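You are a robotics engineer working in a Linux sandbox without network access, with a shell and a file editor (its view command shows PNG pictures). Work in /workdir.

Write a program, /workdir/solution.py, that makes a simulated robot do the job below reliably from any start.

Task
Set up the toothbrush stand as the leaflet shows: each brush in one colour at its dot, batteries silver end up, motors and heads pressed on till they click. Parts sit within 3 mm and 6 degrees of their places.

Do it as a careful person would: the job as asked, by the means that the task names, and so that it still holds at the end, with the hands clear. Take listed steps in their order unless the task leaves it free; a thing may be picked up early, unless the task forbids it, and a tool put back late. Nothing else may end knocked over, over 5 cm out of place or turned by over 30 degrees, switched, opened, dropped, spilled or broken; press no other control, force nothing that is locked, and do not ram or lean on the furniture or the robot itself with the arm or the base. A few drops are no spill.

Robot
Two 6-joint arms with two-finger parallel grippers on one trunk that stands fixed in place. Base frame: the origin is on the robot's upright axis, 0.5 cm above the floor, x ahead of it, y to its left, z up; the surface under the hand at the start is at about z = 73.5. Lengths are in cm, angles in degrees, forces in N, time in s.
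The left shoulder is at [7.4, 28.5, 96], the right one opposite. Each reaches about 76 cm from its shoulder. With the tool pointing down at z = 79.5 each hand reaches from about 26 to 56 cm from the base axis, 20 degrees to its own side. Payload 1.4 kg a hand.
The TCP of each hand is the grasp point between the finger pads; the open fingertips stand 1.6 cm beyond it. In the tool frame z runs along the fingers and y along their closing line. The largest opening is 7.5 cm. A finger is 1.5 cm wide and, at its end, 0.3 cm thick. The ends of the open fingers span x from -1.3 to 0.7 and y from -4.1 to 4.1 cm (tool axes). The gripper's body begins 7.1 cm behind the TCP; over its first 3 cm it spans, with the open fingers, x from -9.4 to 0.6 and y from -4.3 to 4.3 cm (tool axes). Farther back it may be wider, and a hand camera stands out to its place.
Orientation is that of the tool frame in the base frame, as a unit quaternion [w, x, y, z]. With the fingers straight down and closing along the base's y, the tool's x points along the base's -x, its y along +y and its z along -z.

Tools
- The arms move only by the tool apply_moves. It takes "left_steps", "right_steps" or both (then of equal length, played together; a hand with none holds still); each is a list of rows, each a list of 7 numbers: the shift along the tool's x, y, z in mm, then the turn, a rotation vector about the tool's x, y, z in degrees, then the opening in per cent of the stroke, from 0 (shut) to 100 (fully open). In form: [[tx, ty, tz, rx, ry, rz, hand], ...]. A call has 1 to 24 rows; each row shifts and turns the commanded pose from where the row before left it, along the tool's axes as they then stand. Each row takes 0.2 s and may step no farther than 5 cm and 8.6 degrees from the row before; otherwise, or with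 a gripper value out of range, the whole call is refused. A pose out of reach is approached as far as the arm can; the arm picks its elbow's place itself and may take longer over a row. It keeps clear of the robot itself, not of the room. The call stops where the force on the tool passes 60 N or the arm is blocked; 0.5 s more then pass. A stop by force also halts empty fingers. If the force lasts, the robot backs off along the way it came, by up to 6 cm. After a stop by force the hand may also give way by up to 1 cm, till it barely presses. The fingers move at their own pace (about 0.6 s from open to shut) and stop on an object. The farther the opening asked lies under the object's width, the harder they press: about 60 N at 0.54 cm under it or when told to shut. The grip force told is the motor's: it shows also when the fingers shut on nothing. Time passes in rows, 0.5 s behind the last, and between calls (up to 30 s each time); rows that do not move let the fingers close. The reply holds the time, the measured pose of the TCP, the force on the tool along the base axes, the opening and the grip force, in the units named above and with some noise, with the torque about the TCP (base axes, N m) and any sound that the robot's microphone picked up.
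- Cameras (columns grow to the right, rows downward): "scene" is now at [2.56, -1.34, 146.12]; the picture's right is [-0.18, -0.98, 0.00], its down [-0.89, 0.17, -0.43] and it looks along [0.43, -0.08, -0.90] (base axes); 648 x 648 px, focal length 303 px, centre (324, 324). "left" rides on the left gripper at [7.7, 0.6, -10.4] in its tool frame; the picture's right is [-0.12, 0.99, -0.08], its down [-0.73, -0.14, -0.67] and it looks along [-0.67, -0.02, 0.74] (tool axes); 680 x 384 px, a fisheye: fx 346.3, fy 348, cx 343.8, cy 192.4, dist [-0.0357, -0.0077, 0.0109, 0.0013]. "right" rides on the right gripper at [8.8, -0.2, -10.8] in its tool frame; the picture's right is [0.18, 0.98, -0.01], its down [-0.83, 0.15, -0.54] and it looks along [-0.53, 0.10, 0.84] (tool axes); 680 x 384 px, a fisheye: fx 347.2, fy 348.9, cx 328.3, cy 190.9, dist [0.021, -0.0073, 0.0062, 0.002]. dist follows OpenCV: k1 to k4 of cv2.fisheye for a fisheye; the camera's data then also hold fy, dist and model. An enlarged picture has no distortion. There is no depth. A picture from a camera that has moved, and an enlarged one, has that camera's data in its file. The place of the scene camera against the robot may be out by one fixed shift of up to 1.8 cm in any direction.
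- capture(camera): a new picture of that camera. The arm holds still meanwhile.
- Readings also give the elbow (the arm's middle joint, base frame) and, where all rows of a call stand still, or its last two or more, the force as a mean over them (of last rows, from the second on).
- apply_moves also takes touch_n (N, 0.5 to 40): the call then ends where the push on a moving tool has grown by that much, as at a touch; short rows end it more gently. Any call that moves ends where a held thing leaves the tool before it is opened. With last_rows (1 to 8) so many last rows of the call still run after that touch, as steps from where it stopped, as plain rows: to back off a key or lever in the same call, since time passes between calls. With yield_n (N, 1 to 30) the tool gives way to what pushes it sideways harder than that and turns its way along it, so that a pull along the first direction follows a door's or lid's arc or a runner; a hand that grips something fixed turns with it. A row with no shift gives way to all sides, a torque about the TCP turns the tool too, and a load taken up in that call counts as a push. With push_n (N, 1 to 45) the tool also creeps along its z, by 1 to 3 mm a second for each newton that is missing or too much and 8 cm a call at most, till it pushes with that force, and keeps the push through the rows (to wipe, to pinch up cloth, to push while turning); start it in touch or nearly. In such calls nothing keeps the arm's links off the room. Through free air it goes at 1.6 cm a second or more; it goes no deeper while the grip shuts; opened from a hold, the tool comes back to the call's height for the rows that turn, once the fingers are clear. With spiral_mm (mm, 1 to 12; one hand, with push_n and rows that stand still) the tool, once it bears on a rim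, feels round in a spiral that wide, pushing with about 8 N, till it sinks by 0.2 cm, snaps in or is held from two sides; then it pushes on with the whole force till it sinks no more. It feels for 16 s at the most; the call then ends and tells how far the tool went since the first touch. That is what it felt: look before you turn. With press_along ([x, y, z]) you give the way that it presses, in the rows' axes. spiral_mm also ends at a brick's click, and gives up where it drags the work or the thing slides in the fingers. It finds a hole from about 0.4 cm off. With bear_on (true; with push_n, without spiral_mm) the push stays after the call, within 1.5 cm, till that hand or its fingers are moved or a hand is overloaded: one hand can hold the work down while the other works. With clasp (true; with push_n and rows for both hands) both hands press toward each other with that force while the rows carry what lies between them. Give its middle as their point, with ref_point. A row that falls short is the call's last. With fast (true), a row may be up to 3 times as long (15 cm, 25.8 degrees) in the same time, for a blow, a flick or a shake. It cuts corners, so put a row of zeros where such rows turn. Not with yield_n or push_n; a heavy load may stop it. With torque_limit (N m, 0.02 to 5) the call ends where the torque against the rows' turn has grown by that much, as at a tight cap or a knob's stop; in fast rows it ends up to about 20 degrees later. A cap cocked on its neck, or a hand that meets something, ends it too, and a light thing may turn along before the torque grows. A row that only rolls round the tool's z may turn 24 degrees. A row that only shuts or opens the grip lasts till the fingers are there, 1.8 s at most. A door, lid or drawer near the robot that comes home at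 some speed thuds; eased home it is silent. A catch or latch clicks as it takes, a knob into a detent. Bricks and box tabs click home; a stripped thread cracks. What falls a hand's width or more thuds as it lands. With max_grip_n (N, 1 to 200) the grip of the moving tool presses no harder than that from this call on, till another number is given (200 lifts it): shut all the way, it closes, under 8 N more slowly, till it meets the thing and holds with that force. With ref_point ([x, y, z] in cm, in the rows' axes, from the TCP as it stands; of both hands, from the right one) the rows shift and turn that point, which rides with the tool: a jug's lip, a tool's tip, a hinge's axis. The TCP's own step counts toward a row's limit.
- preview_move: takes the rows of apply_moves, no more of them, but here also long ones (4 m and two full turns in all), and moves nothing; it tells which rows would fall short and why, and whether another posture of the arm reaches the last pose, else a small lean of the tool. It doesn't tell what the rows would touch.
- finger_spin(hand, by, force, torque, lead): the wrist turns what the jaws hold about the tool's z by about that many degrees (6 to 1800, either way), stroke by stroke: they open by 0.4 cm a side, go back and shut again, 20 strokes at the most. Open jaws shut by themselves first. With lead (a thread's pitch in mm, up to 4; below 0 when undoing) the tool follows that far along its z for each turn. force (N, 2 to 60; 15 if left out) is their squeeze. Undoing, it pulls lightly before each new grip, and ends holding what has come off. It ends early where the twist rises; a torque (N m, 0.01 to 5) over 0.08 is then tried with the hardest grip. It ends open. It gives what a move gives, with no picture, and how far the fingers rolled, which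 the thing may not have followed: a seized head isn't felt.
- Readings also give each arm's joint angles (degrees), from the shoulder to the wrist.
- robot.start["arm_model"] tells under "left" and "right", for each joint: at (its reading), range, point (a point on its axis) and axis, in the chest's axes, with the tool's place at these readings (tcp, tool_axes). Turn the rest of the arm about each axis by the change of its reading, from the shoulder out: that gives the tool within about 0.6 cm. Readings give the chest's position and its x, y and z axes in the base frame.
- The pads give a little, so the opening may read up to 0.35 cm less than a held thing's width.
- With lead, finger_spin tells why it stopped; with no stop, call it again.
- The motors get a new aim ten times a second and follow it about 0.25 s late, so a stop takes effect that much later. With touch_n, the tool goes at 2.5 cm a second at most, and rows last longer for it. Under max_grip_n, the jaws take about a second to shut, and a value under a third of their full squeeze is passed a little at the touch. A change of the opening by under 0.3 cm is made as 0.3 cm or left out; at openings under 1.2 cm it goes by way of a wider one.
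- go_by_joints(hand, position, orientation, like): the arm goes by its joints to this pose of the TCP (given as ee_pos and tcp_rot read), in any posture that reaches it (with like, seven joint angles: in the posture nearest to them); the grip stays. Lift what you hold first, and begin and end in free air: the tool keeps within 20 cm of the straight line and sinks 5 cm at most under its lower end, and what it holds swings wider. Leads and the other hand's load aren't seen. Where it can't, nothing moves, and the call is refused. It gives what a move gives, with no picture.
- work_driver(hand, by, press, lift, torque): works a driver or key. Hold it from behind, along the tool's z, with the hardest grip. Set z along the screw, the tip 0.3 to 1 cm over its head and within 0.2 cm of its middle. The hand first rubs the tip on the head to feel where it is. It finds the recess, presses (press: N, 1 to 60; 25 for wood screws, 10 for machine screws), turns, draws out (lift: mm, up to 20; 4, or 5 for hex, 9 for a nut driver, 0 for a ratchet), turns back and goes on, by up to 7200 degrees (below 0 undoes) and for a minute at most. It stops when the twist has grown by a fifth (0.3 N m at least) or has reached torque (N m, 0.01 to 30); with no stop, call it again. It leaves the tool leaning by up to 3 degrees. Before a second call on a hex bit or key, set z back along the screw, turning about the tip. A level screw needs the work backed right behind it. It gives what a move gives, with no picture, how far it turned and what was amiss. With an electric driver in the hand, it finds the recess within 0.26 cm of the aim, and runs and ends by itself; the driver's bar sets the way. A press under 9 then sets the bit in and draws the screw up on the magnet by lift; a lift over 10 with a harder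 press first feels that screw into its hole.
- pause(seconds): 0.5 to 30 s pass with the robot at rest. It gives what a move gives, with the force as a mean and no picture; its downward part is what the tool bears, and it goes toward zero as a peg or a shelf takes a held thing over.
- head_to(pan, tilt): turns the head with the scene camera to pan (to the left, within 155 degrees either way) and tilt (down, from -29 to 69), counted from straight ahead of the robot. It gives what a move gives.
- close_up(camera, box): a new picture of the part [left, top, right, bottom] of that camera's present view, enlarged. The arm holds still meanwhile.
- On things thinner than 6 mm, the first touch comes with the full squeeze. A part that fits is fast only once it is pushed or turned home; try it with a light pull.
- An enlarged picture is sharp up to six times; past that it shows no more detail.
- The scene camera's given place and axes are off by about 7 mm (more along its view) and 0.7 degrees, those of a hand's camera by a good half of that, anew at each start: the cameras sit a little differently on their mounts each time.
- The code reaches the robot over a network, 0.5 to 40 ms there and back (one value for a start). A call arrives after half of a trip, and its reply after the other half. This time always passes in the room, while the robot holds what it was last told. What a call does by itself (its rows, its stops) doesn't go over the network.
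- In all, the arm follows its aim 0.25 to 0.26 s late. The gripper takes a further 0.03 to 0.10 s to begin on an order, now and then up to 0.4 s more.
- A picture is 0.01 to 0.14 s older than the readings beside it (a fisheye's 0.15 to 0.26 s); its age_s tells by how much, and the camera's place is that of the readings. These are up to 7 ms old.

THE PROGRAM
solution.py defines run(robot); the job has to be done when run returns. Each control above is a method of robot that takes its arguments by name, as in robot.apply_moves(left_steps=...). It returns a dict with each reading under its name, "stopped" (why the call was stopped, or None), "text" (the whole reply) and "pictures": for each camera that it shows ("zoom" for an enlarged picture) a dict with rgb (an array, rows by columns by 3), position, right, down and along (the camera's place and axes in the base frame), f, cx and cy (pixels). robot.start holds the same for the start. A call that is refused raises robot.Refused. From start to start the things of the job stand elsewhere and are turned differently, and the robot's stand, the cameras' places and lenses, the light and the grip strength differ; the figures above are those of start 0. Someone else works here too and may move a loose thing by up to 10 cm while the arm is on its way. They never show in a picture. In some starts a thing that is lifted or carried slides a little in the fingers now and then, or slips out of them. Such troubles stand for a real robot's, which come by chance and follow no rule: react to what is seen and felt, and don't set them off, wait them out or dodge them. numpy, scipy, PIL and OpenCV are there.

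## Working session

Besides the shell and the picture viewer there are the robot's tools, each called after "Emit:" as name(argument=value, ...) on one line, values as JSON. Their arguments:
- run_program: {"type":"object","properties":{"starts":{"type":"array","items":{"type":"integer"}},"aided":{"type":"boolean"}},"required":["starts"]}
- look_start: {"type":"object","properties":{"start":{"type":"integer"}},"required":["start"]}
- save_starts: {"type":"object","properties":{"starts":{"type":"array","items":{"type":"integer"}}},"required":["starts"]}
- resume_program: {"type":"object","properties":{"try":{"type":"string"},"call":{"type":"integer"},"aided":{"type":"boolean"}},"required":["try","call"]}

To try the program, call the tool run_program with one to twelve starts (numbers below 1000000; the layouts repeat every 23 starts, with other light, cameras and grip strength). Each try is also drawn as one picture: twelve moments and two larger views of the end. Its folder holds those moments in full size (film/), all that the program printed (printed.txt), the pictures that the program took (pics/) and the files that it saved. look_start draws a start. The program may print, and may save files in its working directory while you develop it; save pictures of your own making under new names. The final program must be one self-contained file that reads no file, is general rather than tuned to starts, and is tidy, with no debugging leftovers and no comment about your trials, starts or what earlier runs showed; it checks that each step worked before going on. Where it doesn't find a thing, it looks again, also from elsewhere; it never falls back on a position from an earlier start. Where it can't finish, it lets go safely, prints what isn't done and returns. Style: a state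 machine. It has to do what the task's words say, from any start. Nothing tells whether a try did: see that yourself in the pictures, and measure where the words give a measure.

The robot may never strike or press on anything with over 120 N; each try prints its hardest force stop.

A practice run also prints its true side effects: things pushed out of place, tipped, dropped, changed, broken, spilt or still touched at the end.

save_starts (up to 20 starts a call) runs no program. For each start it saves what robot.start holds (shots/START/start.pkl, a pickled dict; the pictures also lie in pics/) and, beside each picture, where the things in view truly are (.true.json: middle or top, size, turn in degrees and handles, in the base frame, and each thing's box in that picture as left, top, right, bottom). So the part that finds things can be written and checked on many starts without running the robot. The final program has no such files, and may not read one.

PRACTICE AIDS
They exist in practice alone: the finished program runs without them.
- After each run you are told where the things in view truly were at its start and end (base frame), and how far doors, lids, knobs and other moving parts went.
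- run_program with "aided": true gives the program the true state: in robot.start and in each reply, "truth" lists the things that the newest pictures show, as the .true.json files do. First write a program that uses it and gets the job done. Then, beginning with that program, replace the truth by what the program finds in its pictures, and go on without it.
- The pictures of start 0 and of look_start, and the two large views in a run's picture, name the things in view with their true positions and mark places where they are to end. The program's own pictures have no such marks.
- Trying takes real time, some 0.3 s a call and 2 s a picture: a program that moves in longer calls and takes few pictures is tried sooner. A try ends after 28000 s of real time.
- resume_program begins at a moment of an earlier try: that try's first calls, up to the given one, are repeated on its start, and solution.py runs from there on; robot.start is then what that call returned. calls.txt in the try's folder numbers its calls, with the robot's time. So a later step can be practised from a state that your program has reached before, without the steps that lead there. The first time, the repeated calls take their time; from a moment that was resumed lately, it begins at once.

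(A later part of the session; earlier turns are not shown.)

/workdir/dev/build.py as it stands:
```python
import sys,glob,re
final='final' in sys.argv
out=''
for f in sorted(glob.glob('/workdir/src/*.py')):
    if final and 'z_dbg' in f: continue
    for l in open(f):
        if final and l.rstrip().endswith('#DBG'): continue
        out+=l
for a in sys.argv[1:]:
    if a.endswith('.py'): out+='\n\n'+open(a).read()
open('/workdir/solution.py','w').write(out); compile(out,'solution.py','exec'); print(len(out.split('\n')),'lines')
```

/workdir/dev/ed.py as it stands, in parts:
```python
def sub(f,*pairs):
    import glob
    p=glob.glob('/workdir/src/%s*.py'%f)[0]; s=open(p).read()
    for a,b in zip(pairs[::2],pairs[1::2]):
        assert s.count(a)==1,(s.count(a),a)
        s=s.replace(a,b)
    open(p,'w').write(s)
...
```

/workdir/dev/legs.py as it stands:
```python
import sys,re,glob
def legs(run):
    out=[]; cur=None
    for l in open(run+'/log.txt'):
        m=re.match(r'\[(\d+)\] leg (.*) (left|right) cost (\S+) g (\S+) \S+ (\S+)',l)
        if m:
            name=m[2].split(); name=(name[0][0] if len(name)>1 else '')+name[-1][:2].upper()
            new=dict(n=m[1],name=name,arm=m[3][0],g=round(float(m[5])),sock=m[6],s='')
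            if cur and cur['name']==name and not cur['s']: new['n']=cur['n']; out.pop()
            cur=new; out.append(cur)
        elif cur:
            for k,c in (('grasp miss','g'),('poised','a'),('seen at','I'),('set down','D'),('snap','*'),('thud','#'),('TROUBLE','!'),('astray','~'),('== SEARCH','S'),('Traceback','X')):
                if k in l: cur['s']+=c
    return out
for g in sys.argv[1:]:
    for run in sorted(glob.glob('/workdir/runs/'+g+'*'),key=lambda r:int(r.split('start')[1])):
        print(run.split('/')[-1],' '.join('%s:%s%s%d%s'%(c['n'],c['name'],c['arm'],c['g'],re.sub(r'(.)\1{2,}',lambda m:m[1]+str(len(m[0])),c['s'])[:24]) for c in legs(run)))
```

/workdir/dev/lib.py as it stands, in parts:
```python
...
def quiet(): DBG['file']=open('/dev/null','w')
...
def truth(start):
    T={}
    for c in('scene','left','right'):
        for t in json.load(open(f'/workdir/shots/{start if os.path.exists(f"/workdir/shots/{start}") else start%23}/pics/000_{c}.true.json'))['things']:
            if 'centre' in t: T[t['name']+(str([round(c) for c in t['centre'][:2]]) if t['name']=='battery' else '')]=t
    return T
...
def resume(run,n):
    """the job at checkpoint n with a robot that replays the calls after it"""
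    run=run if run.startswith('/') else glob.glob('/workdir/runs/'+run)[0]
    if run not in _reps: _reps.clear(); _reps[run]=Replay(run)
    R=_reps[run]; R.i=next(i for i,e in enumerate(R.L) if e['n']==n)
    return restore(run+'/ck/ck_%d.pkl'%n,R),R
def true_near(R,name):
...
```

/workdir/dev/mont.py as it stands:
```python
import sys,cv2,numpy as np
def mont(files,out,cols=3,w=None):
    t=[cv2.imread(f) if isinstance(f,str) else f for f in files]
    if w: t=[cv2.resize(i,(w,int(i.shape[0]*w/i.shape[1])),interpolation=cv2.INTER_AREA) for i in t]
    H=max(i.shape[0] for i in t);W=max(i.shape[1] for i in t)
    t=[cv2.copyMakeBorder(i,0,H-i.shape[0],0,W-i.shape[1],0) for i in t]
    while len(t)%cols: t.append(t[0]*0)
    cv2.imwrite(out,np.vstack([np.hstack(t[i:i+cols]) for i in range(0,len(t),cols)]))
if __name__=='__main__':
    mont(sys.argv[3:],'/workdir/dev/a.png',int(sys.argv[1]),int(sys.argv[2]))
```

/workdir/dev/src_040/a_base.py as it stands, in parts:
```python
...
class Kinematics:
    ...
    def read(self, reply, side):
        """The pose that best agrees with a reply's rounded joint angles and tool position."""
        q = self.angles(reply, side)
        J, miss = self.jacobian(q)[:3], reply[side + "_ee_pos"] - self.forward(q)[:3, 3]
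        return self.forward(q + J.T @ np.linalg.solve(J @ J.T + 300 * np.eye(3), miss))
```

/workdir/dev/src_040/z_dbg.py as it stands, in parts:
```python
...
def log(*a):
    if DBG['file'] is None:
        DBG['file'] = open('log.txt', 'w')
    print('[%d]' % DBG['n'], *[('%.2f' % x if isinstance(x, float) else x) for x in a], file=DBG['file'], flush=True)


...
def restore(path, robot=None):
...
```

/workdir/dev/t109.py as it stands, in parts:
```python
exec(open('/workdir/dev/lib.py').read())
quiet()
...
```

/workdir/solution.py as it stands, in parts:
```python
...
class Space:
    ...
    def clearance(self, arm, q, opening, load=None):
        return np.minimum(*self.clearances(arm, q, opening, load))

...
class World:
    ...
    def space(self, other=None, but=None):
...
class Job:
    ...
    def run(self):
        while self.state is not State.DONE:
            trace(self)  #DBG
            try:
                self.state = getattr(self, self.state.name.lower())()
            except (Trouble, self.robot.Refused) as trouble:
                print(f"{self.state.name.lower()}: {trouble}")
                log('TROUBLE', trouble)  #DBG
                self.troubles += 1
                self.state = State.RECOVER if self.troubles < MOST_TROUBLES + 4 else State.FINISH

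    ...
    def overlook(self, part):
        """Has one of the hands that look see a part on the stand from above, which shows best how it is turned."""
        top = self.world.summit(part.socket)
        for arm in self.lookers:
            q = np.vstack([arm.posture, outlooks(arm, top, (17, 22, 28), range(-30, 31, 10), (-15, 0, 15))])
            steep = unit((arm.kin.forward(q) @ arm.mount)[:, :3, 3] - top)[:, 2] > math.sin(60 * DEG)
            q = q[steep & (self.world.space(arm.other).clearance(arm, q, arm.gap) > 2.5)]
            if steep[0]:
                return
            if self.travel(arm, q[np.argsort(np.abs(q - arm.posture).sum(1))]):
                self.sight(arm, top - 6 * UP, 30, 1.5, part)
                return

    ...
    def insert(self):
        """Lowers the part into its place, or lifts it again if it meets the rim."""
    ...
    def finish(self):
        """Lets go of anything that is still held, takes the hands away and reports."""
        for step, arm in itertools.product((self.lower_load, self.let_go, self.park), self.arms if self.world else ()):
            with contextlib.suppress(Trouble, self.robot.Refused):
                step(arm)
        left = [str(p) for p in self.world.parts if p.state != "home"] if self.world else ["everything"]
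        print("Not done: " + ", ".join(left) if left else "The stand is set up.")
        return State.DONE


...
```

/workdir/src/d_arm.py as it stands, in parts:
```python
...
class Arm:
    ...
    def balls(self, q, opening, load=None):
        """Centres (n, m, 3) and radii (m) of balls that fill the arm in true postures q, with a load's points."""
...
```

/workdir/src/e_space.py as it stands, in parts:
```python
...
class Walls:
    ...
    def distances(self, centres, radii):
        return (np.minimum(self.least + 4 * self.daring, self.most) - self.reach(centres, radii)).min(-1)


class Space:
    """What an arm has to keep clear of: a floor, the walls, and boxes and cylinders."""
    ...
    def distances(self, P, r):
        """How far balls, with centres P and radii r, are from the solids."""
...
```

```bash
cd /workdir; cp -r src dev/src_046; for r in runs/04[46]_*; do echo $r $(grep -c "heard: snap" $r/log.txt) $(grep -c "thud" $r/log.txt) $(grep -c "pop" $r/log.txt); done; python3 dev/legs.py 046 | fold -w 220; grep -n -B6 -A8 "TROUBLE" runs/046_start1035/log.txt | cut -c1-200
```

```text
runs/044_start1023 6 0 0
runs/044_start1026 6 0 0
runs/044_start1027 6 0 0
runs/044_start1028 6 0 0
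runs/044_start1029 6 0 0
runs/044_start1030 6 0 0
runs/044_start1031 6 0 0
runs/044_start1032 6 1 0
runs/046_start1033 6 0 0
runs/046_start1034 6 0 0
runs/046_start1035 6 0 0
runs/046_start1036 6 0 0
runs/046_start1037 6 0 0
runs/046_start1038 6 0 0
runs/046_start1039 6 0 0
runs/046_start1040 6 0 0
046_start1033 74:bHAl10gaaI 112:rHAl25gaI 148:gHAr10gaaI 193:BAr20gaaI 235:BAr30ga3I 285:BAr10gaaI 328:bMOl-40gD 360:bMOl10ga3I* 411:rMOl105gD 442:rMOl55gD 470:rMOl20gga3IaaI* 538:gMOl-40gD 571:gMOr20ga5I* 631:bHEr15ga3I
* 699:rHEr10gaaI* 755:gHEr10gaaI* 817:TUr-15ga5I 876:BEr10gaaI
046_start1034 73:bHAl15gaaI 116:rHAr25ga3I 173:gHAr20ga3I 225:BAr15ga3I 277:BAr10gaaI 319:BAr10gaI 359:bMOl90!S 384:bMOl105gD 414:bMOr-40gD 443:bMOr10gaaI* 488:rMOl55gD 521:rMOr10gaI* 570:gMOl85gD 600:gMOr-40gD 630:gMOr5
gaI* 679:bHEr10ga3I* 745:rHEr10ga3I* 804:gHEr10gaaI* 858:TUl35gD 898:TUr-15gga3I 959:BEr-25gaaI
046_start1035 74:bHAl10ga3I 118:rHAr10gaaI 169:gHAl20gaaI 213:BAr10gaaI 261:BAr-30gaI 296:BAr10gaaI 339:bMOr-40ggD 389:bMOr10gaaI* 444:rMOl-45g3D 486:rMOl15gaaI* 535:gMOl-40gD 571:gMOl20gaaIaI* 641:bHEr10ga3I* 705:rHEr10
gaaI* 760:gHEr10gaaI* 810:TUr40ga3I 864:BEr-5ga3I~! 942:bHEr15
046_start1036 72:bHAl20gga5I 138:rHAl20gaI 175:gHAl45ggaaI 223:BAl20gaaI 272:BAl25ggaaI 320:BAr20gaaI 363:bMOl-45gD 392:bMOl15ga3I* 447:rMOl80gD 476:rMOr-40gD 511:rMOr20gaaI* 563:gMOl75gD 593:gMOr-40gD 627:gMOr20gaI* 679
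:bHEr30ga3I* 736:rHEr25ga3I* 807:gHEr25ga3I* 868:TUr40ga4I 934:BEr65ga4I
046_start1037 74:bHAl10gaaI 114:rHAl10gaaI 157:gHAl15ga3I 203:BAr35ggaaI 255:BAr35gaaI 303:BAr35ggaaI 357:bMOl90ggD 397:bMOr-40gD 427:bMOr10gaaI* 468:rMOl80gD 499:rMOl55gD 528:rMOl10gaaI* 576:gMOl80gD 607:gMOl55gD 636:gM
Ol10gaaI* 679:bHEr25ga3I* 749:rHEr25ga3I* 810:gHEr30ga5Ia4I* 920:TUr10gD 948:TUl40gaI 999:BEr45gaaI
046_start1038 73:bHAl25gga3I 121:rHAr25ga4I 180:gHAl10ggaaI 232:BAl45ga4I 296:BAr20ga3I 350:BAr35gaaI 401:bMOl55gD 433:bMOl10gaaI* 486:rMOl90gD 518:rMOl55gD 546:rMOl10ggaaI* 598:gMOl85ggD 631:gMOl55gD 661:gMOl10ga3I* 717
:bHEr45ggD 782:bHEr25g 808:bHEr25D 825:bHEr25gaaI* 880:rHEl55gD 939:rHEl15ga3I* 1002:gHEr40g3D 1056:gHEl35gaaI* 1110:TUl-15ga4I 1170:BEr45gaaI
046_start1039 73:bHAl0gaI 112:rHAl0gaaI 159:gHAl-20gaI 200:BAr10ga3I 247:BAr20gga4I 301:BAr40gaaI 347:bMOl100ggD 383:bMOl55gD 417:bMOl10gaI* 467:rMOl-40gD 512:rMOl5gaI* 557:gMOl65gD 593:gMOl55gD 629:gMOl10gaaIa3I* 699:bH
El30gaaI* 766:rHEr20ga4I* 832:gHEr20ggaaI* 898:TUr15ggD 928:TUr35gaaI 975:BEl10gga3I
046_start1040 75:bHAl10ga3I 117:rHAl10ga3I 164:gHAl10ga3I 210:BAl30gaaI 255:BAl25gaaI 297:BAl40gga3I 347:bMOl55gD 376:bMOl10gaaI* 429:rMOl55gD 460:rMOl10gaI* 507:gMOl55gD 536:gMOl10gaaI* 581:bHEr45g3D 627:bHEl15gaaI* 682
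:rHEr35gaaI* 746:gHEr35ga3I* 814:TUr70ggaaI 869:BEl10gga3I 945:gHEl10 951:TUr-25g
993-[937] check green head [0.98] [-0.   -0.01  0.01 -0.43  0.48  0.87] True
994-[938] stand left 1045 1464 [-0.18 -0.15 -0.3  -0.2  -0.91  0.51] 
995-[939] stand right 1304 1465 [-0.04  0.09 -0.06  0.04 -0.26 -0.02] 
996-[939] check beaker [0.69 0.61] [ 0.02  0.07 -0.2   0.53 -0.12 -0.16] False
997-[941] REPLY None ['left hand out of reach, approached as far as the arm can: row 21 (row 21: the arm would meet the other arm; short by 0.7 cm and 1.0 degrees)']
998-[941] astray [-0.59 -1.61 10.07 -0.73 -1.    0.58] [0. 0. 0. 0. 0. 0.] [ 0.3 -0.3  1.6]
999:[941] TROUBLE the arm fell short
1000-[941] == RECOVER beaker t=1409 real=1823 MB=241/281
1001-[942] == CHOOSE beaker t=1410 real=1823 MB=241/281
1002-[942] leg blue head right cost 0.71 g 15.00 0.30 skew 0.00 0 [37.04 -2.18 86.85]
1003-[942] == APPROACH blue head t=1410 real=1824 MB=241/281
1004-[948] stand right 382 527 [ 0.23  0.13  0.1  -0.15  0.    0.58] 
1005-[949] stand right 454 570 [ 0.04 -0.08 -0.14  0.25 -0.01  0.03] 
1006-[949] base [-0.   -0.01  0.01] 88 93
1007-[949] check blue head [0.99] [ 0.   -0.02 -0.01  0.68 -0.44 -0.38] True
```

```bash
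cd /workdir && grep -l "meet the other arm" runs/0[34]*/log.txt; cat > dev/t110.py <<'EOF'
exec(open('/workdir/dev/lib.py').read())
quiet()
for run in sorted(glob.glob('/workdir/runs/0[34]*')):
    if not os.path.exists(run+'/log.txt'): continue
    for l in open(run+'/log.txt'):
        if 'meet the other arm' not in l: continue
        n=int(l[1:l.index(']')])
        try: job=restore(run+'/ck/ck_%d.pkl'%n)
        except Exception as e: print(run,n,e); continue
        arm=job.arms['right hand' in l]
        for tag,q,qo in (('true',arm.posture,arm.other.posture),('read',arm.joints,arm.other.joints)):
            c,r=arm.balls(q[None],arm.opening); c=c[0]
            out=[]
            sp=Space(0,job.world.walls); sp.solids=[]; sp.arm(arm.other,qo); S=sp.solids
            FAR=20.0
            for i,s in enumerate(S):
                sp.solids=[(s[0],s[1],s[2],s[3]+20)]; d=sp.distances(c,r); out.append((round(float(d.min()),1),int(d.argmin()-len(d))))
            FAR=3.5
            print(run[-13:],n,arm.side,tag,np.degrees(q).round(),np.degrees(qo).round(),out)
EOF
python3 dev/t110.py; sed -n 975,996p runs/046_start1035/log.txt | grep check | cut -c1-150
```

```text
runs/034_start132/log.txt
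runs/036_start1003/log.txt
runs/043_start1025/log.txt
runs/046_start1035/log.txt
/034_start132 908 right true [39. 28. 59. 83. -0. -1.] [-64.  30. 109. -12.  10.   7.] [(5.2, -83), (6.0, -64), (20.0, -84), (5.1, -44), (4.6, -78), (1.8, -8)]
/034_start132 908 right read [40. 28. 60. 79.  1.  3.] [-63.  30. 108. -12.   9.  10.] [(6.8, -83), (6.4, -8), (20.0, -84), (4.2, -8), (4.2, -8), (-0.3, -8)]
/034_start132 913 right true [39. 26. 60. 83. -0. -1.] [-64.  30. 109. -12.  10.   7.] [(5.5, -83), (6.0, -72), (20.0, -84), (5.2, -44), (4.7, -84), (2.5, -8)]
/034_start132 913 right read [39. 26. 60. 79.  1.  3.] [-63.  30. 108. -12.   9.  10.] [(7.1, -83), (7.3, -8), (20.0, -84), (5.0, -8), (5.0, -8), (0.5, -8)]
036_start1003 1158 right true [  66.   30.   83.   51.   50. -110.] [-15.  50.  53.  73.  21.  73.] [(3.4, -83), (8.1, -83), (1.4, -7), (1.6, -7), (10.1, -83), (9.7, -83)]
036_start1003 1158 right read [  68.   30.   82.   47.   50. -109.] [-15.  54.  45.  78.  20.  73.] [(5.0, -83), (9.2, -83), (0.1, -7), (0.1, -7), (9.8, -83), (9.2, -83)]
043_start1025 578 left true [-64.  45.  77.  76. -38.  60.] [ 22.  53.  56.  65. -38. -81.] [(2.8, -84), (10.6, -34), (3.0, -1), (2.6, -1), (13.3, -34), (12.9, -34)]
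043_start1025 578 left read [-64.  45.  76.  74. -38.  61.] [ 22.  54.  54.  64. -36. -80.] [(3.6, -84), (10.4, -34), (2.0, -1), (1.7, -1), (12.5, -34), (12.1, -34)]
046_start1035 941 left true [-79.  38.  34.  85. -29. 103.] [  4.  -7. 132.  18. -41. -41.] [(4.0, -82), (7.1, -84), (7.3, -7), (3.9, -24), (5.3, -80), (7.1, -80)]
046_start1035 941 left read [-79.  40.  29.  86. -29. 104.] [  4.  -6. 131.  18. -42. -42.] [(4.6, -81), (7.1, -84), (6.7, -7), (3.4, -24), (4.5, -82), (7.0, -80)]
[933] check blue head [0.9  0.84] [-0.01  0.   -0.03 -0.06  0.07 -8.88] True
[935] check red head [0.95] [-0.01  0.   -0.03  0.12  0.1  -1.23] True
[937] check green head [0.98] [-0.   -0.01  0.01 -0.43  0.48  0.87] True
[939] check beaker [0.69 0.61] [ 0.02  0.07 -0.2   0.53 -0.12 -0.16] False
```

```bash
cd /workdir && python3 dev/build.py final && python3 dev/tidy.py; awk 'length>126' solution.py; grep -n -E "DBG|log\(|show\(|open\(|pickle|imwrite|truth|trial|start [0-9]|earlier|debug" solution.py | head -20; sed -n 1,60p solution.py; grep -n "#" solution.py | sed -n 1,70p | cut -c1-170
```

```text
2908 lines
always given oval count
always given outlooks asides
always given __init__ pose
always given __init__ others
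always given __init__ spacing
always given __init__ side
never given __init__ clear
always given play still
always given line pace
always given dip within
always given __init__ focus
always given __init__ other
long []
['    return np.log(light + 0.004) / 2.2']
233:    return np.log(light + 0.004) / 2.2
896:    # The motors' readings against the truth.
"""Sets up the toothbrush stand: handles, batteries, motors and heads, then the tube and the beaker.

The hands' cameras survey the table, and the stand serves to calibrate both arms. Each part is then moved in
one or more legs: it is taken, and either set down to be taken anew or guided into its place while the other
hand watches. Things are located by fitting the outlines of their models to the pictures. Job, at the end of
the file, is the state machine. Lengths are in cm and poses are 4 x 4 matrices in the base frame.
"""
import contextlib
import copy
import itertools
import math
import re
from dataclasses import dataclass
from enum import Enum, auto

import cv2
import numpy as np
from scipy.linalg import block_diag
from scipy.sparse.csgraph import dijkstra
from scipy.spatial import ConvexHull
from scipy.spatial.transform import Rotation

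UP = np.array([0.0, 0.0, 1.0])
DEG = math.pi / 180


# ---------------------------------------------------------------- geometry

def unit(v):
    v = np.asarray(v, float)
    return v / np.maximum(np.linalg.norm(v, axis=-1, keepdims=True), 1e-12)


def norm(v):
    return float(np.linalg.norm(v))


def angle_between(a, b):
    return math.acos(float(np.clip(unit(a) @ unit(b), -1, 1)))


def rot(v):
    return cv2.Rodrigues(np.asarray(v, float))[0]


def rotvec(R):
    return Rotation.from_matrix(R).as_rotvec()


def turn_onto(a, b):
    """The smallest rotation that takes direction a to direction b."""
    c = np.cross(unit(a), unit(b))
    if norm(c) < 1e-9:
        c = np.cross(a, [0.6, 0.8, 0.0])
    return rot(unit(c) * angle_between(a, b))


def about(axis, angle):
    """Rotations about the x (0), y (1) or z (2) axis, one for each angle."""
    angle = np.asarray(angle, float)
27:# ---------------------------------------------------------------- geometry
121:# -------------------------------------------------------------- kinematics
221:# ------------------------------------------------------------------ shapes
394:# ---------------------------------------------------------------- pictures
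550:# ----------------------------------------------------------------- fitting
653:# ------------------------------------------------------------------- parts
660:TABLE = 73.5    # about where the table is; the stand tells it exactly
728:    tiers: tuple        # (from, to, radius) of the cylinders that enclose it
729:    patch: float        # the height of the middle of its own colour
730:    grips: tuple        # where it may be held: (height, width, cost, bearings of the hand or None for any)
732:    seat: float         # the height of its foot over the stand's underside, once it is home
733:    entry: float        # how far it travels from the mouth of its place until it is home
734:    period: int = 0     # the turn after which it looks the same again, or 0 if it is round
735:    drop: float = 0.0   # how far short of home the fingers have to let it go
736:    tight: float = 0.0  # how far short of home it stays until it is pressed and clicks
737:    pressing: tuple = ()    # where it is better held for that, if it has to be taken anew
738:    ends: tuple = ()        # where else it may be held, if it lies too far off
739:    flare: float = 0.0  # how much wider than at a grip it may be further up
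777:        self.failures = []      # the tool's poses at the tries that went wrong
834:SHELF = frame(p=[2, 0, 79.5]), (28, 86, 5.7)    # the plate that carries the arms: its underside and size
854:# -------------------------------------------------------------------- arms
858:REST = (26, 32, 97, -80, 15)    # x, y, z, course and lean of the left hand; the right one mirrors it
859:STIFFNESS = np.array([80, 80, 80, 12, 10, 10]) * 100.0    # N cm per radian
861:# The errors of an arm, six to a row: joint offsets, sag, play, the tool's seat, the arm's footing.
896:    # The motors' readings against the truth.
973:    # Moves.
1068:        if not steps[2] and 0.25 * DEG < abs(got[2]):       # the elbow has crept, so its aim is off centre
1105:                break   # the point bears on something, and the wrist gives way
1115:        if self.kin.angles(self.reply, self.side)[2] < self.kin.bend:   # the elbow has gone over to the wrong side
1125:    # Pictures.
1177:        self.error = 0.04      # how well (cm) it is placed against the spot on the stand that it looks at
1196:# -------------------------------------------------------------- free space
1198:FAR = 3.5       # clearances over this aren't told apart
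1199:TALLEST = 12    # no loose part is taller
1200:LEVERS = (35, 35, 28, 20, 16, 9)    # about how far (cm) each joint moves the hand in a radian
1219:        self.daring = 0     # how much of the margin is given up, to get at a part
1332:        # An empty hand crosses above all loose things if it can, since one of them may have been moved.
1386:# ---------------------------------------------------------- finding things
1530:# ------------------------------------------------------ finding loose parts
1643:LEAFLET_WIDTH, LEAFLET_SLANT, LEAFLET_LEAN = 42, 0.78, 36 * DEG    # the slant is given in widths
1773:# ---------------------------------------------------------------- planning
1775:PINCHES = ((-0.4, 0.3, 0), (-0.3, 0.7, 0.15), (-0.1, 1.1, 0.5), (0, 1.35, 2))   # tool x and z of a grip point, its cost
1776:PALM = (1.5, -5.2)      # the tool x and z below which a part would meet the gripper's body
1779:LONGEST_LEVER = 12.0    # with a longer one the wrist is too soft to press, and the part is taken anew
1789:        self.marks = []     # points where the table has been seen to bear something
1886:    tool: np.ndarray    # the tool's poses in the part's axes
1887:    pinch: np.ndarray   # the grip points in the tool's axes
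1896:            if width < 1 and (z < 1 or abs(angle) > 45):    # on a shaft the fingertips have to stay above the shoulder
1898:            if z > 1.2 and (part.upright or kind.radius > 1):   # the very tips are for thin parts that lie flat
1900:            if part.upright and kind.length - height > HOVER:   # the hand would have to hover beside the part
1935:            near = T[i, 0, 3] < 42      # to the robot's shelf and the other hand
1959:    grasp: np.ndarray       # the tool in the part's axes, when it takes the part
1962:    goal: np.ndarray        # the part's pose when it is set down
1964:    skew: float             # how far the fingers swing a lying part round as they shut
1965:    pecks: int = 0          # how often it has met the rim
1966:    unsure: object = None   # the level direction in which its place was seen least well
2008:            for weight, sizes in ((2, [0.7, 0.7, 0.7, 12]), (1, [9, 9, 9, 2.5])):     # turned alike, or at the same spot
2033:        if part.state == "loose" and not part.upright and part.kind.period:     # it stays on the face that it lies on
2049:        detour = REGRASP_COST / min(part.kind.radius, 1)    # slim parts tip over more easily
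2053:            onward = {arm: every.cost + every.best(np.min(puts[arm], 0)) for arm in puts}   # to get it home from each hold
2081:# ------------------------------------------------ following parts close up
2166:    for view in (v for v in views[1:] if v.error >= 0.3 and found[0][0] < 0.7):     # these are only roughly placed
2230:# ----------------------------------------------------------------- the job
2235:# Where a part that met the rim is tried next: so far the way that sight is least sure, and so far across.
2237:TWIST = 7               # degrees
2238:OVERSHOOT = 0.28        # the share of a small step that the play in the joints adds to it
2240:MOST_LEGS = 20          # with one part
2243:BARELY_SEEN, FAIRLY_SEEN, WELL_SEEN = 0.4, 0.57, 0.72     # shares of a part's edges
2245:LIGHT_GRIP = 6          # till a head is lifted; a firm one would wedge it against the holder
2246:HAND_ROOM = 12          # no wall is closer than this to a part as it is laid out
```

```bash
cd /workdir && grep -n "clear" src/b_vision.py src/f_see.py src/g_find.py | head; sed -n 1,94p src/d_arm.py
```

```text
src/b_vision.py:258:    def __init__(self, view, body, others=(), spacing=6.0, side=1.5, clear=5.0):
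src/b_vision.py:267:        steps = np.array([side, -side, clear, -clear])[:, None, None]


# -------------------------------------------------------------------- arms

FULL_OPENING = 7.5
CLICKS = {"click", "snap"}
REST = (26, 32, 97, -80, 15)    # x, y, z, course and lean of the left hand; the right one mirrors it
STIFFNESS = np.array([80, 80, 80, 12, 10, 10]) * 100.0    # N cm per radian
FRICTION = np.array([0.55, 1.0, 0.7, 0.6, 0.75, 0.65]) * DEG
# The errors of an arm, six to a row: joint offsets, sag, play, the tool's seat, the arm's footing.
ERROR_MEAN = np.ravel([[0, 0.28, -0.18, 0.5, 0, 0], [0.03, 0.08, 0.27, 0.56, 0.09, 0.07],
                       [-0.18, -0.06, -0.02, -0.06, -0.09, -0.06], [0.1, 0, 0, 0, 0, 0], [0, 0, 0, 0, -1, 0]])
ERROR_SIZE = np.ravel([[0.4, 0.3, 0.45, 2.2, 2.0, 2.5], [0.03, 0.1, 0.15, 0.3, 0.07, 0.06],
                       [0.03] * 6, [0.06, 0.06, 0.08, 0.2, 0.2, 0.2], [0.45, 0.35, 0.2, 0.35, 0.35, 0.05]])


class Trouble(Exception):
    """A step didn't go as it should."""


class Arm:
    """One arm with its gripper and camera. Poses are true ones unless they are called read or aimed."""

    def __init__(self, robot, side):
        self.robot, self.side, self.reply = robot, side, robot.start
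        self.outward = 1 if side == "left" else -1
        self.kin = Kinematics(robot.start["arm_model"][side], np.array(robot.start["chest position"]))
        self.ends = self.kin.low.copy(), self.kin.high.copy()
        self.reading = self.aim = self.kin.read(robot.start, side)
        self.lens = robot.start["pictures"][side]
        self.mount = inv(self.reading) @ camera_pose(self.lens)
        self.mount_fix = np.eye(4)
        self.set_errors(ERROR_MEAN)
        self.lag = np.array([-FRICTION, FRICTION])
        self.breakaway = np.full((2, 6), 1.2 * DEG)
        self.slack = np.zeros(6)
        self.gap = FULL_OPENING
        self.held = self.hold = self.other = None
        self.heard, self.adrift = set(), True
        self.rest = self.side_posture(*REST)

    def side_posture(self, x, y, z, course, lean):
        return self.kin.inverse(frame(leaning(self.outward * course * DEG, lean * DEG), [x, self.outward * y, z]))[0]

    # The motors' readings against the truth.

    def error_terms(self, q, slack):
        """What each joint error adds to each joint, for read joints (..., 6) and the way that they last turned."""
        shoulder, elbow, pitch, wrist = self.kin.chain(q)
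        hand = (self.kin.forward(q) @ [-4.4, 0, -9, 1])[..., :3]
        plane = about(2, q[..., 0]) @ about(1, q[..., 1:4].sum(-1))
        masses = [((shoulder + elbow) / 2, 1.3), ((elbow + pitch) / 2, 1.0), ((pitch + 3 * wrist) / 4, 0.85), (hand, 0.7)]
        terms = np.zeros(q.shape + (18,))
        terms[..., :6] = np.eye(6)
        for i, at in enumerate((shoulder, elbow, pitch, wrist)):
            moment = sum(0.098 * m * np.cross(UP, p - at) for p, m in masses[i:])
            terms[..., i + 1, 6 + i] = (moment * plane[..., 0 if i == 3 else 1]).sum(-1)
        terms[..., 3, 10], terms[..., 4, 11] = np.tanh(terms[..., 3, 8] / 0.08), np.tanh(terms[..., 4, 9] / 0.08)
        terms[..., 12:] = np.eye(6) * slack
        return terms * DEG

    def model(self, q, slack):
        return self.footing @ self.kin.forward(q + self.error_terms(q, slack) @ self.errors[:18]) @ self.seat

    def joints_for(self, T):
        """The joints that are read when the tool truly is at T."""
        true = q = self.kin.inverse(inv(self.footing) @ T @ inv(self.seat @ self.local))[0]
        for _ in range(3):
            q = true - self.error_terms(q, self.slack) @ self.errors[:18]
        return q

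    def set_errors(self, errors):
        self.errors, self.local = errors, np.eye(4)
        self.seat = frame(rot(errors[21:24] * DEG), errors[18:21])
        self.footing = frame(rot(errors[27:] * DEG), self.kin.base + errors[24:27]) @ frame(p=-self.kin.base)
        offset = self.error_terms(self.joints, 0.0) @ errors[:18]
        self.kin.low, self.kin.high = self.ends[0] + np.maximum(offset, 0), self.ends[1] + np.minimum(offset, 0)

    def relocate(self, pose):
        """Takes a pose that was seen as the tool's true one, and reckons on from there."""
        self.local = inv(self.model(self.joints, self.slack)) @ pose
        if self.held:
            self.held.pose = pose @ self.hold

    @property
    def joints(self):
        return self.kin.inverse(self.reading)[0]

    @property
    def strain(self):
        return self.kin.inverse(self.aim)[0] - self.joints

    @property
    def pose(self):
```

```bash
cd /workdir && cat src/g_find.py
```

```text
# ------------------------------------------------------ finding loose parts

def open_map(view):
    """The pixels that the robot doesn't hide."""
    if view.open is None:
        step = max(4, round(view.f[0] / 90))
        uv = np.stack(np.meshgrid(*(np.arange(step / 2, n, step) for n in view.size)), -1)
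        hidden = np.isfinite(cast(view.screens, view.eye, view.rays(uv.reshape(-1, 2)))[0]).reshape(uv.shape[:2])
        view.open = cv2.resize(cv2.dilate(hidden.astype(np.float32), np.ones((3, 3))), tuple(view.size)) < 0.5
    return view.open


def colour_masks(view, colour):
    """The pixels that plainly show a colour, and those that may."""
    if colour != "black":
        return paint_map(view) == PAINT_ID[colour]
    if view.dark is None:
        light = cv2.GaussianBlur(tone(LINEAR)[view.rgb.max(2)], (0, 0), 0.9)
        small = cv2.resize(light, None, fx=90 / view.f[0], fy=90 / view.f[0], interpolation=cv2.INTER_AREA)
        ground = cv2.resize(cv2.morphologyEx(small, cv2.MORPH_CLOSE, np.ones((13, 13))), tuple(view.size))
        view.dark = np.array([light < ground - 0.6, light < ground - 0.42]) & (paint_map(view)[0] == 0) & open_map(view)
    return view.dark


def lying(part, middle, course):
    """The pose of a part on its side, with its top pointing along course."""
    R = about(2, course) @ about(1, 90 * DEG) @ about(2, 90 * DEG if part.kind is TUBE else 0)
    return frame(R, middle - part.scale * part.kind.patch * R[:, 2])


def slid(part, eye, ray, level=60):
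    """The part's pose with its middle brought onto a line of sight; a rise counts level times as much as a level shift."""
    steep = ray * [1, 1, level]
    return shifted(part.pose, eye + ray * ((part.middle - eye) @ steep) / (ray @ steep) - part.middle)


class Patch:
    """The pixels of one colour around a line of sight, as seen square on."""
    HALF = 40

    def __init__(self, view, colour, point, width):
        self.eye, self.axes = view.eye, turn_onto(UP, point - view.eye)
        self.step = width / norm(point - view.eye) / (2 * self.HALF)
        ticks = np.arange(-self.HALF, self.HALF + 1) * self.step
        grid = np.stack([*np.meshgrid(ticks, ticks), np.ones((len(ticks),) * 2)], -1)
        uv = view.project(view.eye + grid @ self.axes.T).astype(np.float32)
        self.mask, faint, seen = (cv2.remap(m.view(np.uint8), uv, None, cv2.INTER_NEAREST)
                                  for m in (*colour_masks(view, colour), open_map(view)))
        self.seen = seen | self.mask
        self.faint = cv2.morphologyEx(faint & self.seen, cv2.MORPH_CLOSE, np.ones((3, 3)))

    def lay(self, part, slack):
        """Slides the part, nearly level, by up to slack cells, to cover the colour best. Returns the overlap, 0 to 1."""
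        image = np.zeros_like(self.mask)
        lumps = [((part.point(P) - self.eye) @ self.axes, paint) for s in part.shapes for P, paint in s.lumps]
        for P, paint in sorted(lumps, key=lambda lump: -lump[0][:, 2].mean()):
            outline = cv2.convexHull(np.int32(16 * (P[:, :2] / P[:, 2:] / self.step + self.HALF)))
            cv2.fillConvexPoly(image, outline, int(paint), shift=4)
        image = image[slack:-slack, slack:-slack]
        own = np.uint8(image == PAINT_ID[part.colour])
        rim = cv2.dilate(np.uint8(image > 0), np.ones((7, 7))) - own
        hit, spill, shown = (cv2.matchTemplate(a, b, cv2.TM_CCORR)
                             for a, b in ((self.faint, own), (self.mask, rim), (self.seen, own)))
        overlap = hit / (np.maximum(shown, 0.75 * own.sum()) + spill + 4)
        row, column = np.unravel_index(overlap.argmax(), overlap.shape)
        now = (part.middle - self.eye) @ self.axes
        part.pose = slid(part, self.eye, self.axes @ (now / now[2] + self.step * np.array([column - slack, row - slack, 0])))
        return float(overlap.max())


def resting(part, sideways, upward=0.1):
    """The leeway of a part that rests on a level top."""
    return leeway([sideways, sideways, upward], [0.3, 0.3, 15] if part.upright else [2, 2, 10])


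@dataclass(eq=False)
class Glimpse:
    """One reading of a patch of colour in a view."""
    merit: float
    part: Part
    view: View
    blob: tuple


def glimpses(view, colour, stand, known, on_table):
    """The parts of one colour that a view seems to show, besides the known ones."""
    table, scale, found = stand.pose[2, 3], stand.scale, []
    for pixels in sorted(blobs(colour_masks(view, colour)[0]), key=len, reverse=True)[:25]:
        uv = pixels.mean(0)
        if np.mean(cast(known, view.eye, view.rays(pixels[::1 + len(pixels) // 60]))[1] == PAINT_ID[colour]) > 0.4:
            continue
        for kind in KINDS_OF[colour]:
            point = view.on_level(uv, table + kind.patch)
            size = len(pixels) * view.pixel_size(point) ** 2 / (2 * kind.radius * kind.length)
            if not (0.08 < size < 2.2 and view.rays(uv)[2] < -0.3 and on_table(point)):
                continue
            part, patch = Part(kind, colour, None, scale), Patch(view, colour, point, 2.1 * kind.length)
            foot = table + scale * HOLDER_TOP * (kind is HEAD)
            spot = view.on_level(uv, foot + scale * kind.patch) * [1, 1, 0] + foot * UP
            for poses in ([frame(about(2, a * DEG), spot) for a in range(0, 180, 20 if kind is TUBE else 180)],
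                          [lying(part, view.on_level(uv, table + scale * kind.radius), a * DEG) for a in range(0, 360, 24)]):
                part, tries = copy.copy(part), []
                for part.pose in poses:
                    tries.append((patch.lay(part, 12), part.pose))
                part.pose = max(tries, key=lambda t: t[0])[1]
                overlap = patch.lay(part, 3)
                if overlap > 0.5:
                    fit = Fit().loosen(part, resting(part, 0.5)).watch([view], [part], [stand, *known])
                    merit = overlap * fit.solve(narrowing(view, point, 0.55, 3)).share(part)
                    found.append(Glimpse(merit - (0.25 if part.upright or kind is MOTOR else 0.33), part, view, (view, *uv)))
    return [glimpse for glimpse in found if glimpse.merit > 0]


LEAFLET_WIDTH, LEAFLET_SLANT, LEAFLET_LEAN = 42, 0.78, 36 * DEG    # the slant is given in widths


def slopes_on(views, plane):
    """How plainly the brightness rises along the columns and the rows of a grid of points, in the mean of some views."""
    sums, count = 0, 1
    for view in views:
        glare = cv2.erode(view.rgb.min(2), np.ones((9, 9))) >= 235
        flat, seen = spread_on(plane, view, tone(view.level(1).mean(2)), open_map(view) & ~glare)
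        slope = np.array(np.gradient(cv2.GaussianBlur(flat, (0, 0), 1.0))[::-1])
        sums, count = sums + seen * slope / (np.hypot(*slope) + 0.03), count + seen
    return sums / count


def print_on(views, plane):
    """How densely a grid of points is covered with thin dark lines, in the mean of some views."""
    sums, count = 0, 1
    for view in views:
        ink = cv2.morphologyEx(tone(view.level(1).mean(2)), cv2.MORPH_BLACKHAT, np.ones((9, 9))) > 0.12
        density = np.minimum(cv2.GaussianBlur(np.float32(ink), (0, 0), view.f[0] / 30) * 7, 1)
        flat, seen = spread_on(plane, view, density, open_map(view))
        sums, count = sums + seen * flat, count + seen
    return sums / count


def spread_on(plane, view, image, usable):
    """What an image of the view shows at a grid of points, and which of them fall on its usable pixels."""
    uv = view.project(plane).astype(np.float32)
    seen = cv2.remap(np.float32(usable), uv, None, cv2.INTER_NEAREST)
    return cv2.remap(image, uv, None, cv2.INTER_LINEAR), cv2.erode(seen, np.ones((5, 5)))


def leaflet_foot(views, stand):
    """The middle of the leaflet's foot, with x pointing back: a long bright edge behind the stand, with print over it."""
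    cell, half, heights = 0.5, 110, (6, 13, 20)
    ticks = np.arange(-half, half + 1) * cell
    plane = np.stack([*np.meshgrid(ticks, ticks), np.zeros((len(ticks),) * 2)], -1) + stand.pose[:3, 3]
    maps = np.array([*slopes_on(views, plane), *(print_on(views, plane + h * UP) for h in heights)])
    maps[:2, (np.abs(stand.local(plane)[..., :2]) < (17, 9)).all(2)] = 0
    best = (0.08, None)
    for course in np.arange(-80, 81, 1.5) * DEG:
        T = frame(about(2, course), stand.pose[:3, 3])
        at = np.float32((plane - T[:3, 3]) @ T[:2, :3].T / cell + half)
        turned = [cv2.blur(cv2.remap(m, at, None, cv2.INTER_LINEAR), (1, int(LEAFLET_WIDTH / cell))) for m in maps]
        printed = [np.roll(m, -round(h * math.tan(LEAFLET_LEAN) / cell), 1) for m, h in zip(turned[2:], heights)]
        score = (turned[0] * T[0, 0] + turned[1] * T[1, 0]) * np.prod(np.abs(printed), 0) ** (1 / len(printed))
        score *= (ticks > 8) / (1 + (ticks[:, None] / 25) ** 4)
        row, column = np.unravel_index(score.argmax(), score.shape)
        best = max(best, (score.max(), T @ frame(p=[ticks[column], ticks[row], 0])), key=lambda found: found[0])
    log('leaflet', best[0], None if best[1] is None else (best[1][:2, 3], bearing(best[1][:, 0]) / DEG))  #DBG
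    return best[1]


def find_leaflet(views, stand):
    """The leaflet's sheet as a list of one body or none; its z runs up the sheet, and its scale is its width."""
    foot = leaflet_foot(views, stand)
    if foot is None:
        return []
    sheet, across = foot @ frame(about(1, LEAFLET_LEAN)), np.arange(-30, 30, 0.3)
    y, z = np.meshgrid(across, np.arange(0, 16, 0.3))
    rise = slopes_on(views, apply(sheet, np.stack([0 * y, y, z], -1)))[0].mean(0)
    scores = (rise[:, None] - rise) * (np.abs(across - across[:, None] - LEAFLET_WIDTH) < 5.5)
    right, left = across[list(np.unravel_index(scores.argmax(), scores.shape))]
    log('sheet', right, left, scores.max(), rise.max(), rise.min())  #DBG
    card = Hull(corners(0.004, 1, LEAFLET_SLANT), "white")
    return [Body([card], sheet @ frame(p=[0, (left + right) / 2, 0]), left - right)]


def shows(view, part, others):
    """Whether the part's colour is where it should be in a view: True, False, or None if the view can't tell."""
    points = part.point(np.outer(part.kind.patch * np.array([0.5, 0.8, 1.2, 1.5]), UP))
    uv, away = view.project(points), np.linalg.norm(points - view.eye, axis=1)
    end_on = abs(unit(points[0] - view.eye) @ part.axis) > 0.95
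    if end_on or not view.inside(uv, 8).all() or view.pixel_size(points[0]) > 0.17:
        return None
    u, v = uv.round().astype(int).T
    if not open_map(view)[v, u].all() or (cast(others, view.eye, unit(points - view.eye))[0] < away).any():
        return None
    r = math.ceil(0.8 / view.pixel_size(points[0]))
    mask = colour_masks(view, part.colour)[1]
    return sum(mask[max(b - r, 0):b + r, max(a - r, 0):a + r].any() for a, b in zip(u, v)) >= 2


def looked_over(views, point):
    """Whether two of some views were taken to see the table around a point."""
    return sum(view.focus is not None and norm((view.focus - point)[:2]) < 12 for view in views) > 1


def census(views, wanted, known, stand, leaflet, shoulders):
    """Looks in some views for the wanted parts, and sets those that it finds where it finds them.
    A part that shows but faintly stays missing till that place has been looked over."""
    def on_table(p):
        if cast(leaflet, view.eye, unit(p - view.eye)[None])[0] < norm(p - view.eye):
            return False
        return p[0] > -12 and min(norm((p - s)[:2]) for s in shoulders) < 85

    def clash(a, b):
        return norm((a.middle - b.middle)[:2]) < 0.9 * (a.kind.radius + b.kind.radius) + 0.3

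    def alike(a, b):
        return ((a.kind, a.colour) == (b.kind, b.colour) and a.axis @ b.axis > 0.85
                and norm(a.middle - b.middle) < 0.9 + 0.5 * a.kind.radius)

    def score(lead):
        """What speaks for a part, from patches that no other part explains, less the views that speak against it."""
        backing = [g for g in groups[lead] if g.blob not in explained]
        return sum(max((g.merit for g in backing if g.view is v), default=0) for v in views) - 0.3 * against[lead]

    seen = []
    for view, colour in itertools.product(views, sorted({part.colour for part in wanted})):
        if colour not in view.glimpses:
            view.glimpses[colour] = glimpses(view, colour, stand, known, on_table)
        seen += view.glimpses[colour]
    groups = {lead: [g for g in seen if alike(g.part, lead.part)] for lead in seen}
    against = {lead: [shows(v, lead.part, [stand, *known, *leaflet]) for v in views].count(False)
               for lead, group in groups.items() if lead.merit >= max(g.merit for g in group)}
    taken, explained = list(known), set()
    while against and max(map(score, against)) > 0.15:
        lead = max(against, key=score)
        found, group = copy.copy(lead.part), groups[lead]
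        weights = [g.merit * (unit(g.part.middle - g.view.eye)[2] / g.view.pixel_size(g.part.middle)) ** 2 for g in group]
        found.pose = shifted(found.pose, np.average([g.part.middle for g in group], 0, weights) - found.middle)
        part = next((p for p in wanted if p not in taken and (p.kind, p.colour) == (found.kind, found.colour)), None)
        log('census', found, score(lead), found.middle, found.upright, part is not None)  #DBG
        if part and not any(clash(found, other) for other in taken):
            sure = score(lead) > 0.7 or looked_over(views, found.middle) or part.sought > 1
            part.pose, part.scale, part.state = found.pose, found.scale, "loose" if sure else "missing"
            taken.append(part)
        if any(alike(found, other) for other in taken):
            explained |= {g.blob for g in group}
        del against[lead]
```

```bash
cd /workdir && sed -n 255,275p src/b_vision.py && cat > dev/p35.py <<'EOF'
import sys; sys.path.insert(0,'/workdir/dev')
from ed import *
sub('d_', "    # The motors' readings against the truth.", "    # From the motors' readings to where the arm is, and back.")
sub('k_', "            except (Trouble, self.robot.Refused) as trouble:\n", "            except (Trouble, ValueError, self.robot.Refused) as trouble:    # a fit that breaks down is a ValueError\n",
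 "contextlib.suppress(Trouble, self.robot.Refused):\n                step(arm)", "contextlib.suppress(Trouble, ValueError, self.robot.Refused):\n                step(arm)",
'''            q = q[steep & (self.world.space(arm.other).clearance(arm, q, arm.gap) > 2.5)]
            if steep[0]:
                return
''','''            if steep[0]:
                return
            q = q[steep & (self.world.space(arm.other).clearance(arm, q, arm.gap) > 2.5)]
''')
EOF
python3 dev/p35.py && python3 dev/build.py final && awk 'length>126' solution.py; python3 -c "import solution" && cp solution.py dev/final_047.py; rm -rf __pycache__; tail -8 solution.py
```

```text
class Outline:
    """The edges of one body that a view should show, each with the step in colour expected across it."""

    def __init__(self, view, body, others=(), spacing=6.0, side=1.5, clear=5.0):
        self.view, self.body = view, body
        pixel = view.pixel_size(body.point(body.shapes[0].middle))
        P, T = body.edges(view.eye, spacing * pixel)
        index = np.flatnonzero(view.inside(view.project(P), 3))
        P, T = P[index], T[index]
        uv = view.project(P)
        t = unit(view.project(P + 0.01 * T) - uv)
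        n = np.stack([-t[:, 1], t[:, 0]], 1)
        steps = np.array([side, -side, clear, -clear])[:, None, None]
        rays = np.vstack([unit(P - view.eye), view.rays(uv + steps * n).reshape(-1, 3)])
        depth, paint, level, owner = (a.reshape(5, -1) for a in cast([body, *view.screens, *others], view.eye, rays))
        away = np.linalg.norm(P - view.eye, axis=1)
        seen = (depth[0] > away - 0.06) & ~((owner[1:] > 0) & (depth[1:] < away - 0.15)).any(0)
        seen &= (owner[1:3] == 0).any(0)
        hue = PAINT_HUE[paint[1]] - PAINT_HUE[paint[2]]
        shade = PAINT_LIGHT[paint] + 0.3 * np.maximum(level, 0)
        light = shade[1] - shade[2] + 0.1 * np.clip(np.minimum(depth[2], 1e3) - np.minimum(depth[1], 1e3), -1, 1)
2908 lines
                step(arm)
        left = [str(p) for p in self.world.parts if p.state != "home"] if self.world else ["everything"]
        print("Not done: " + ", ".join(left) if left else "The stand is set up.")
        return State.DONE


def run(robot):
    Job(robot).run()
```

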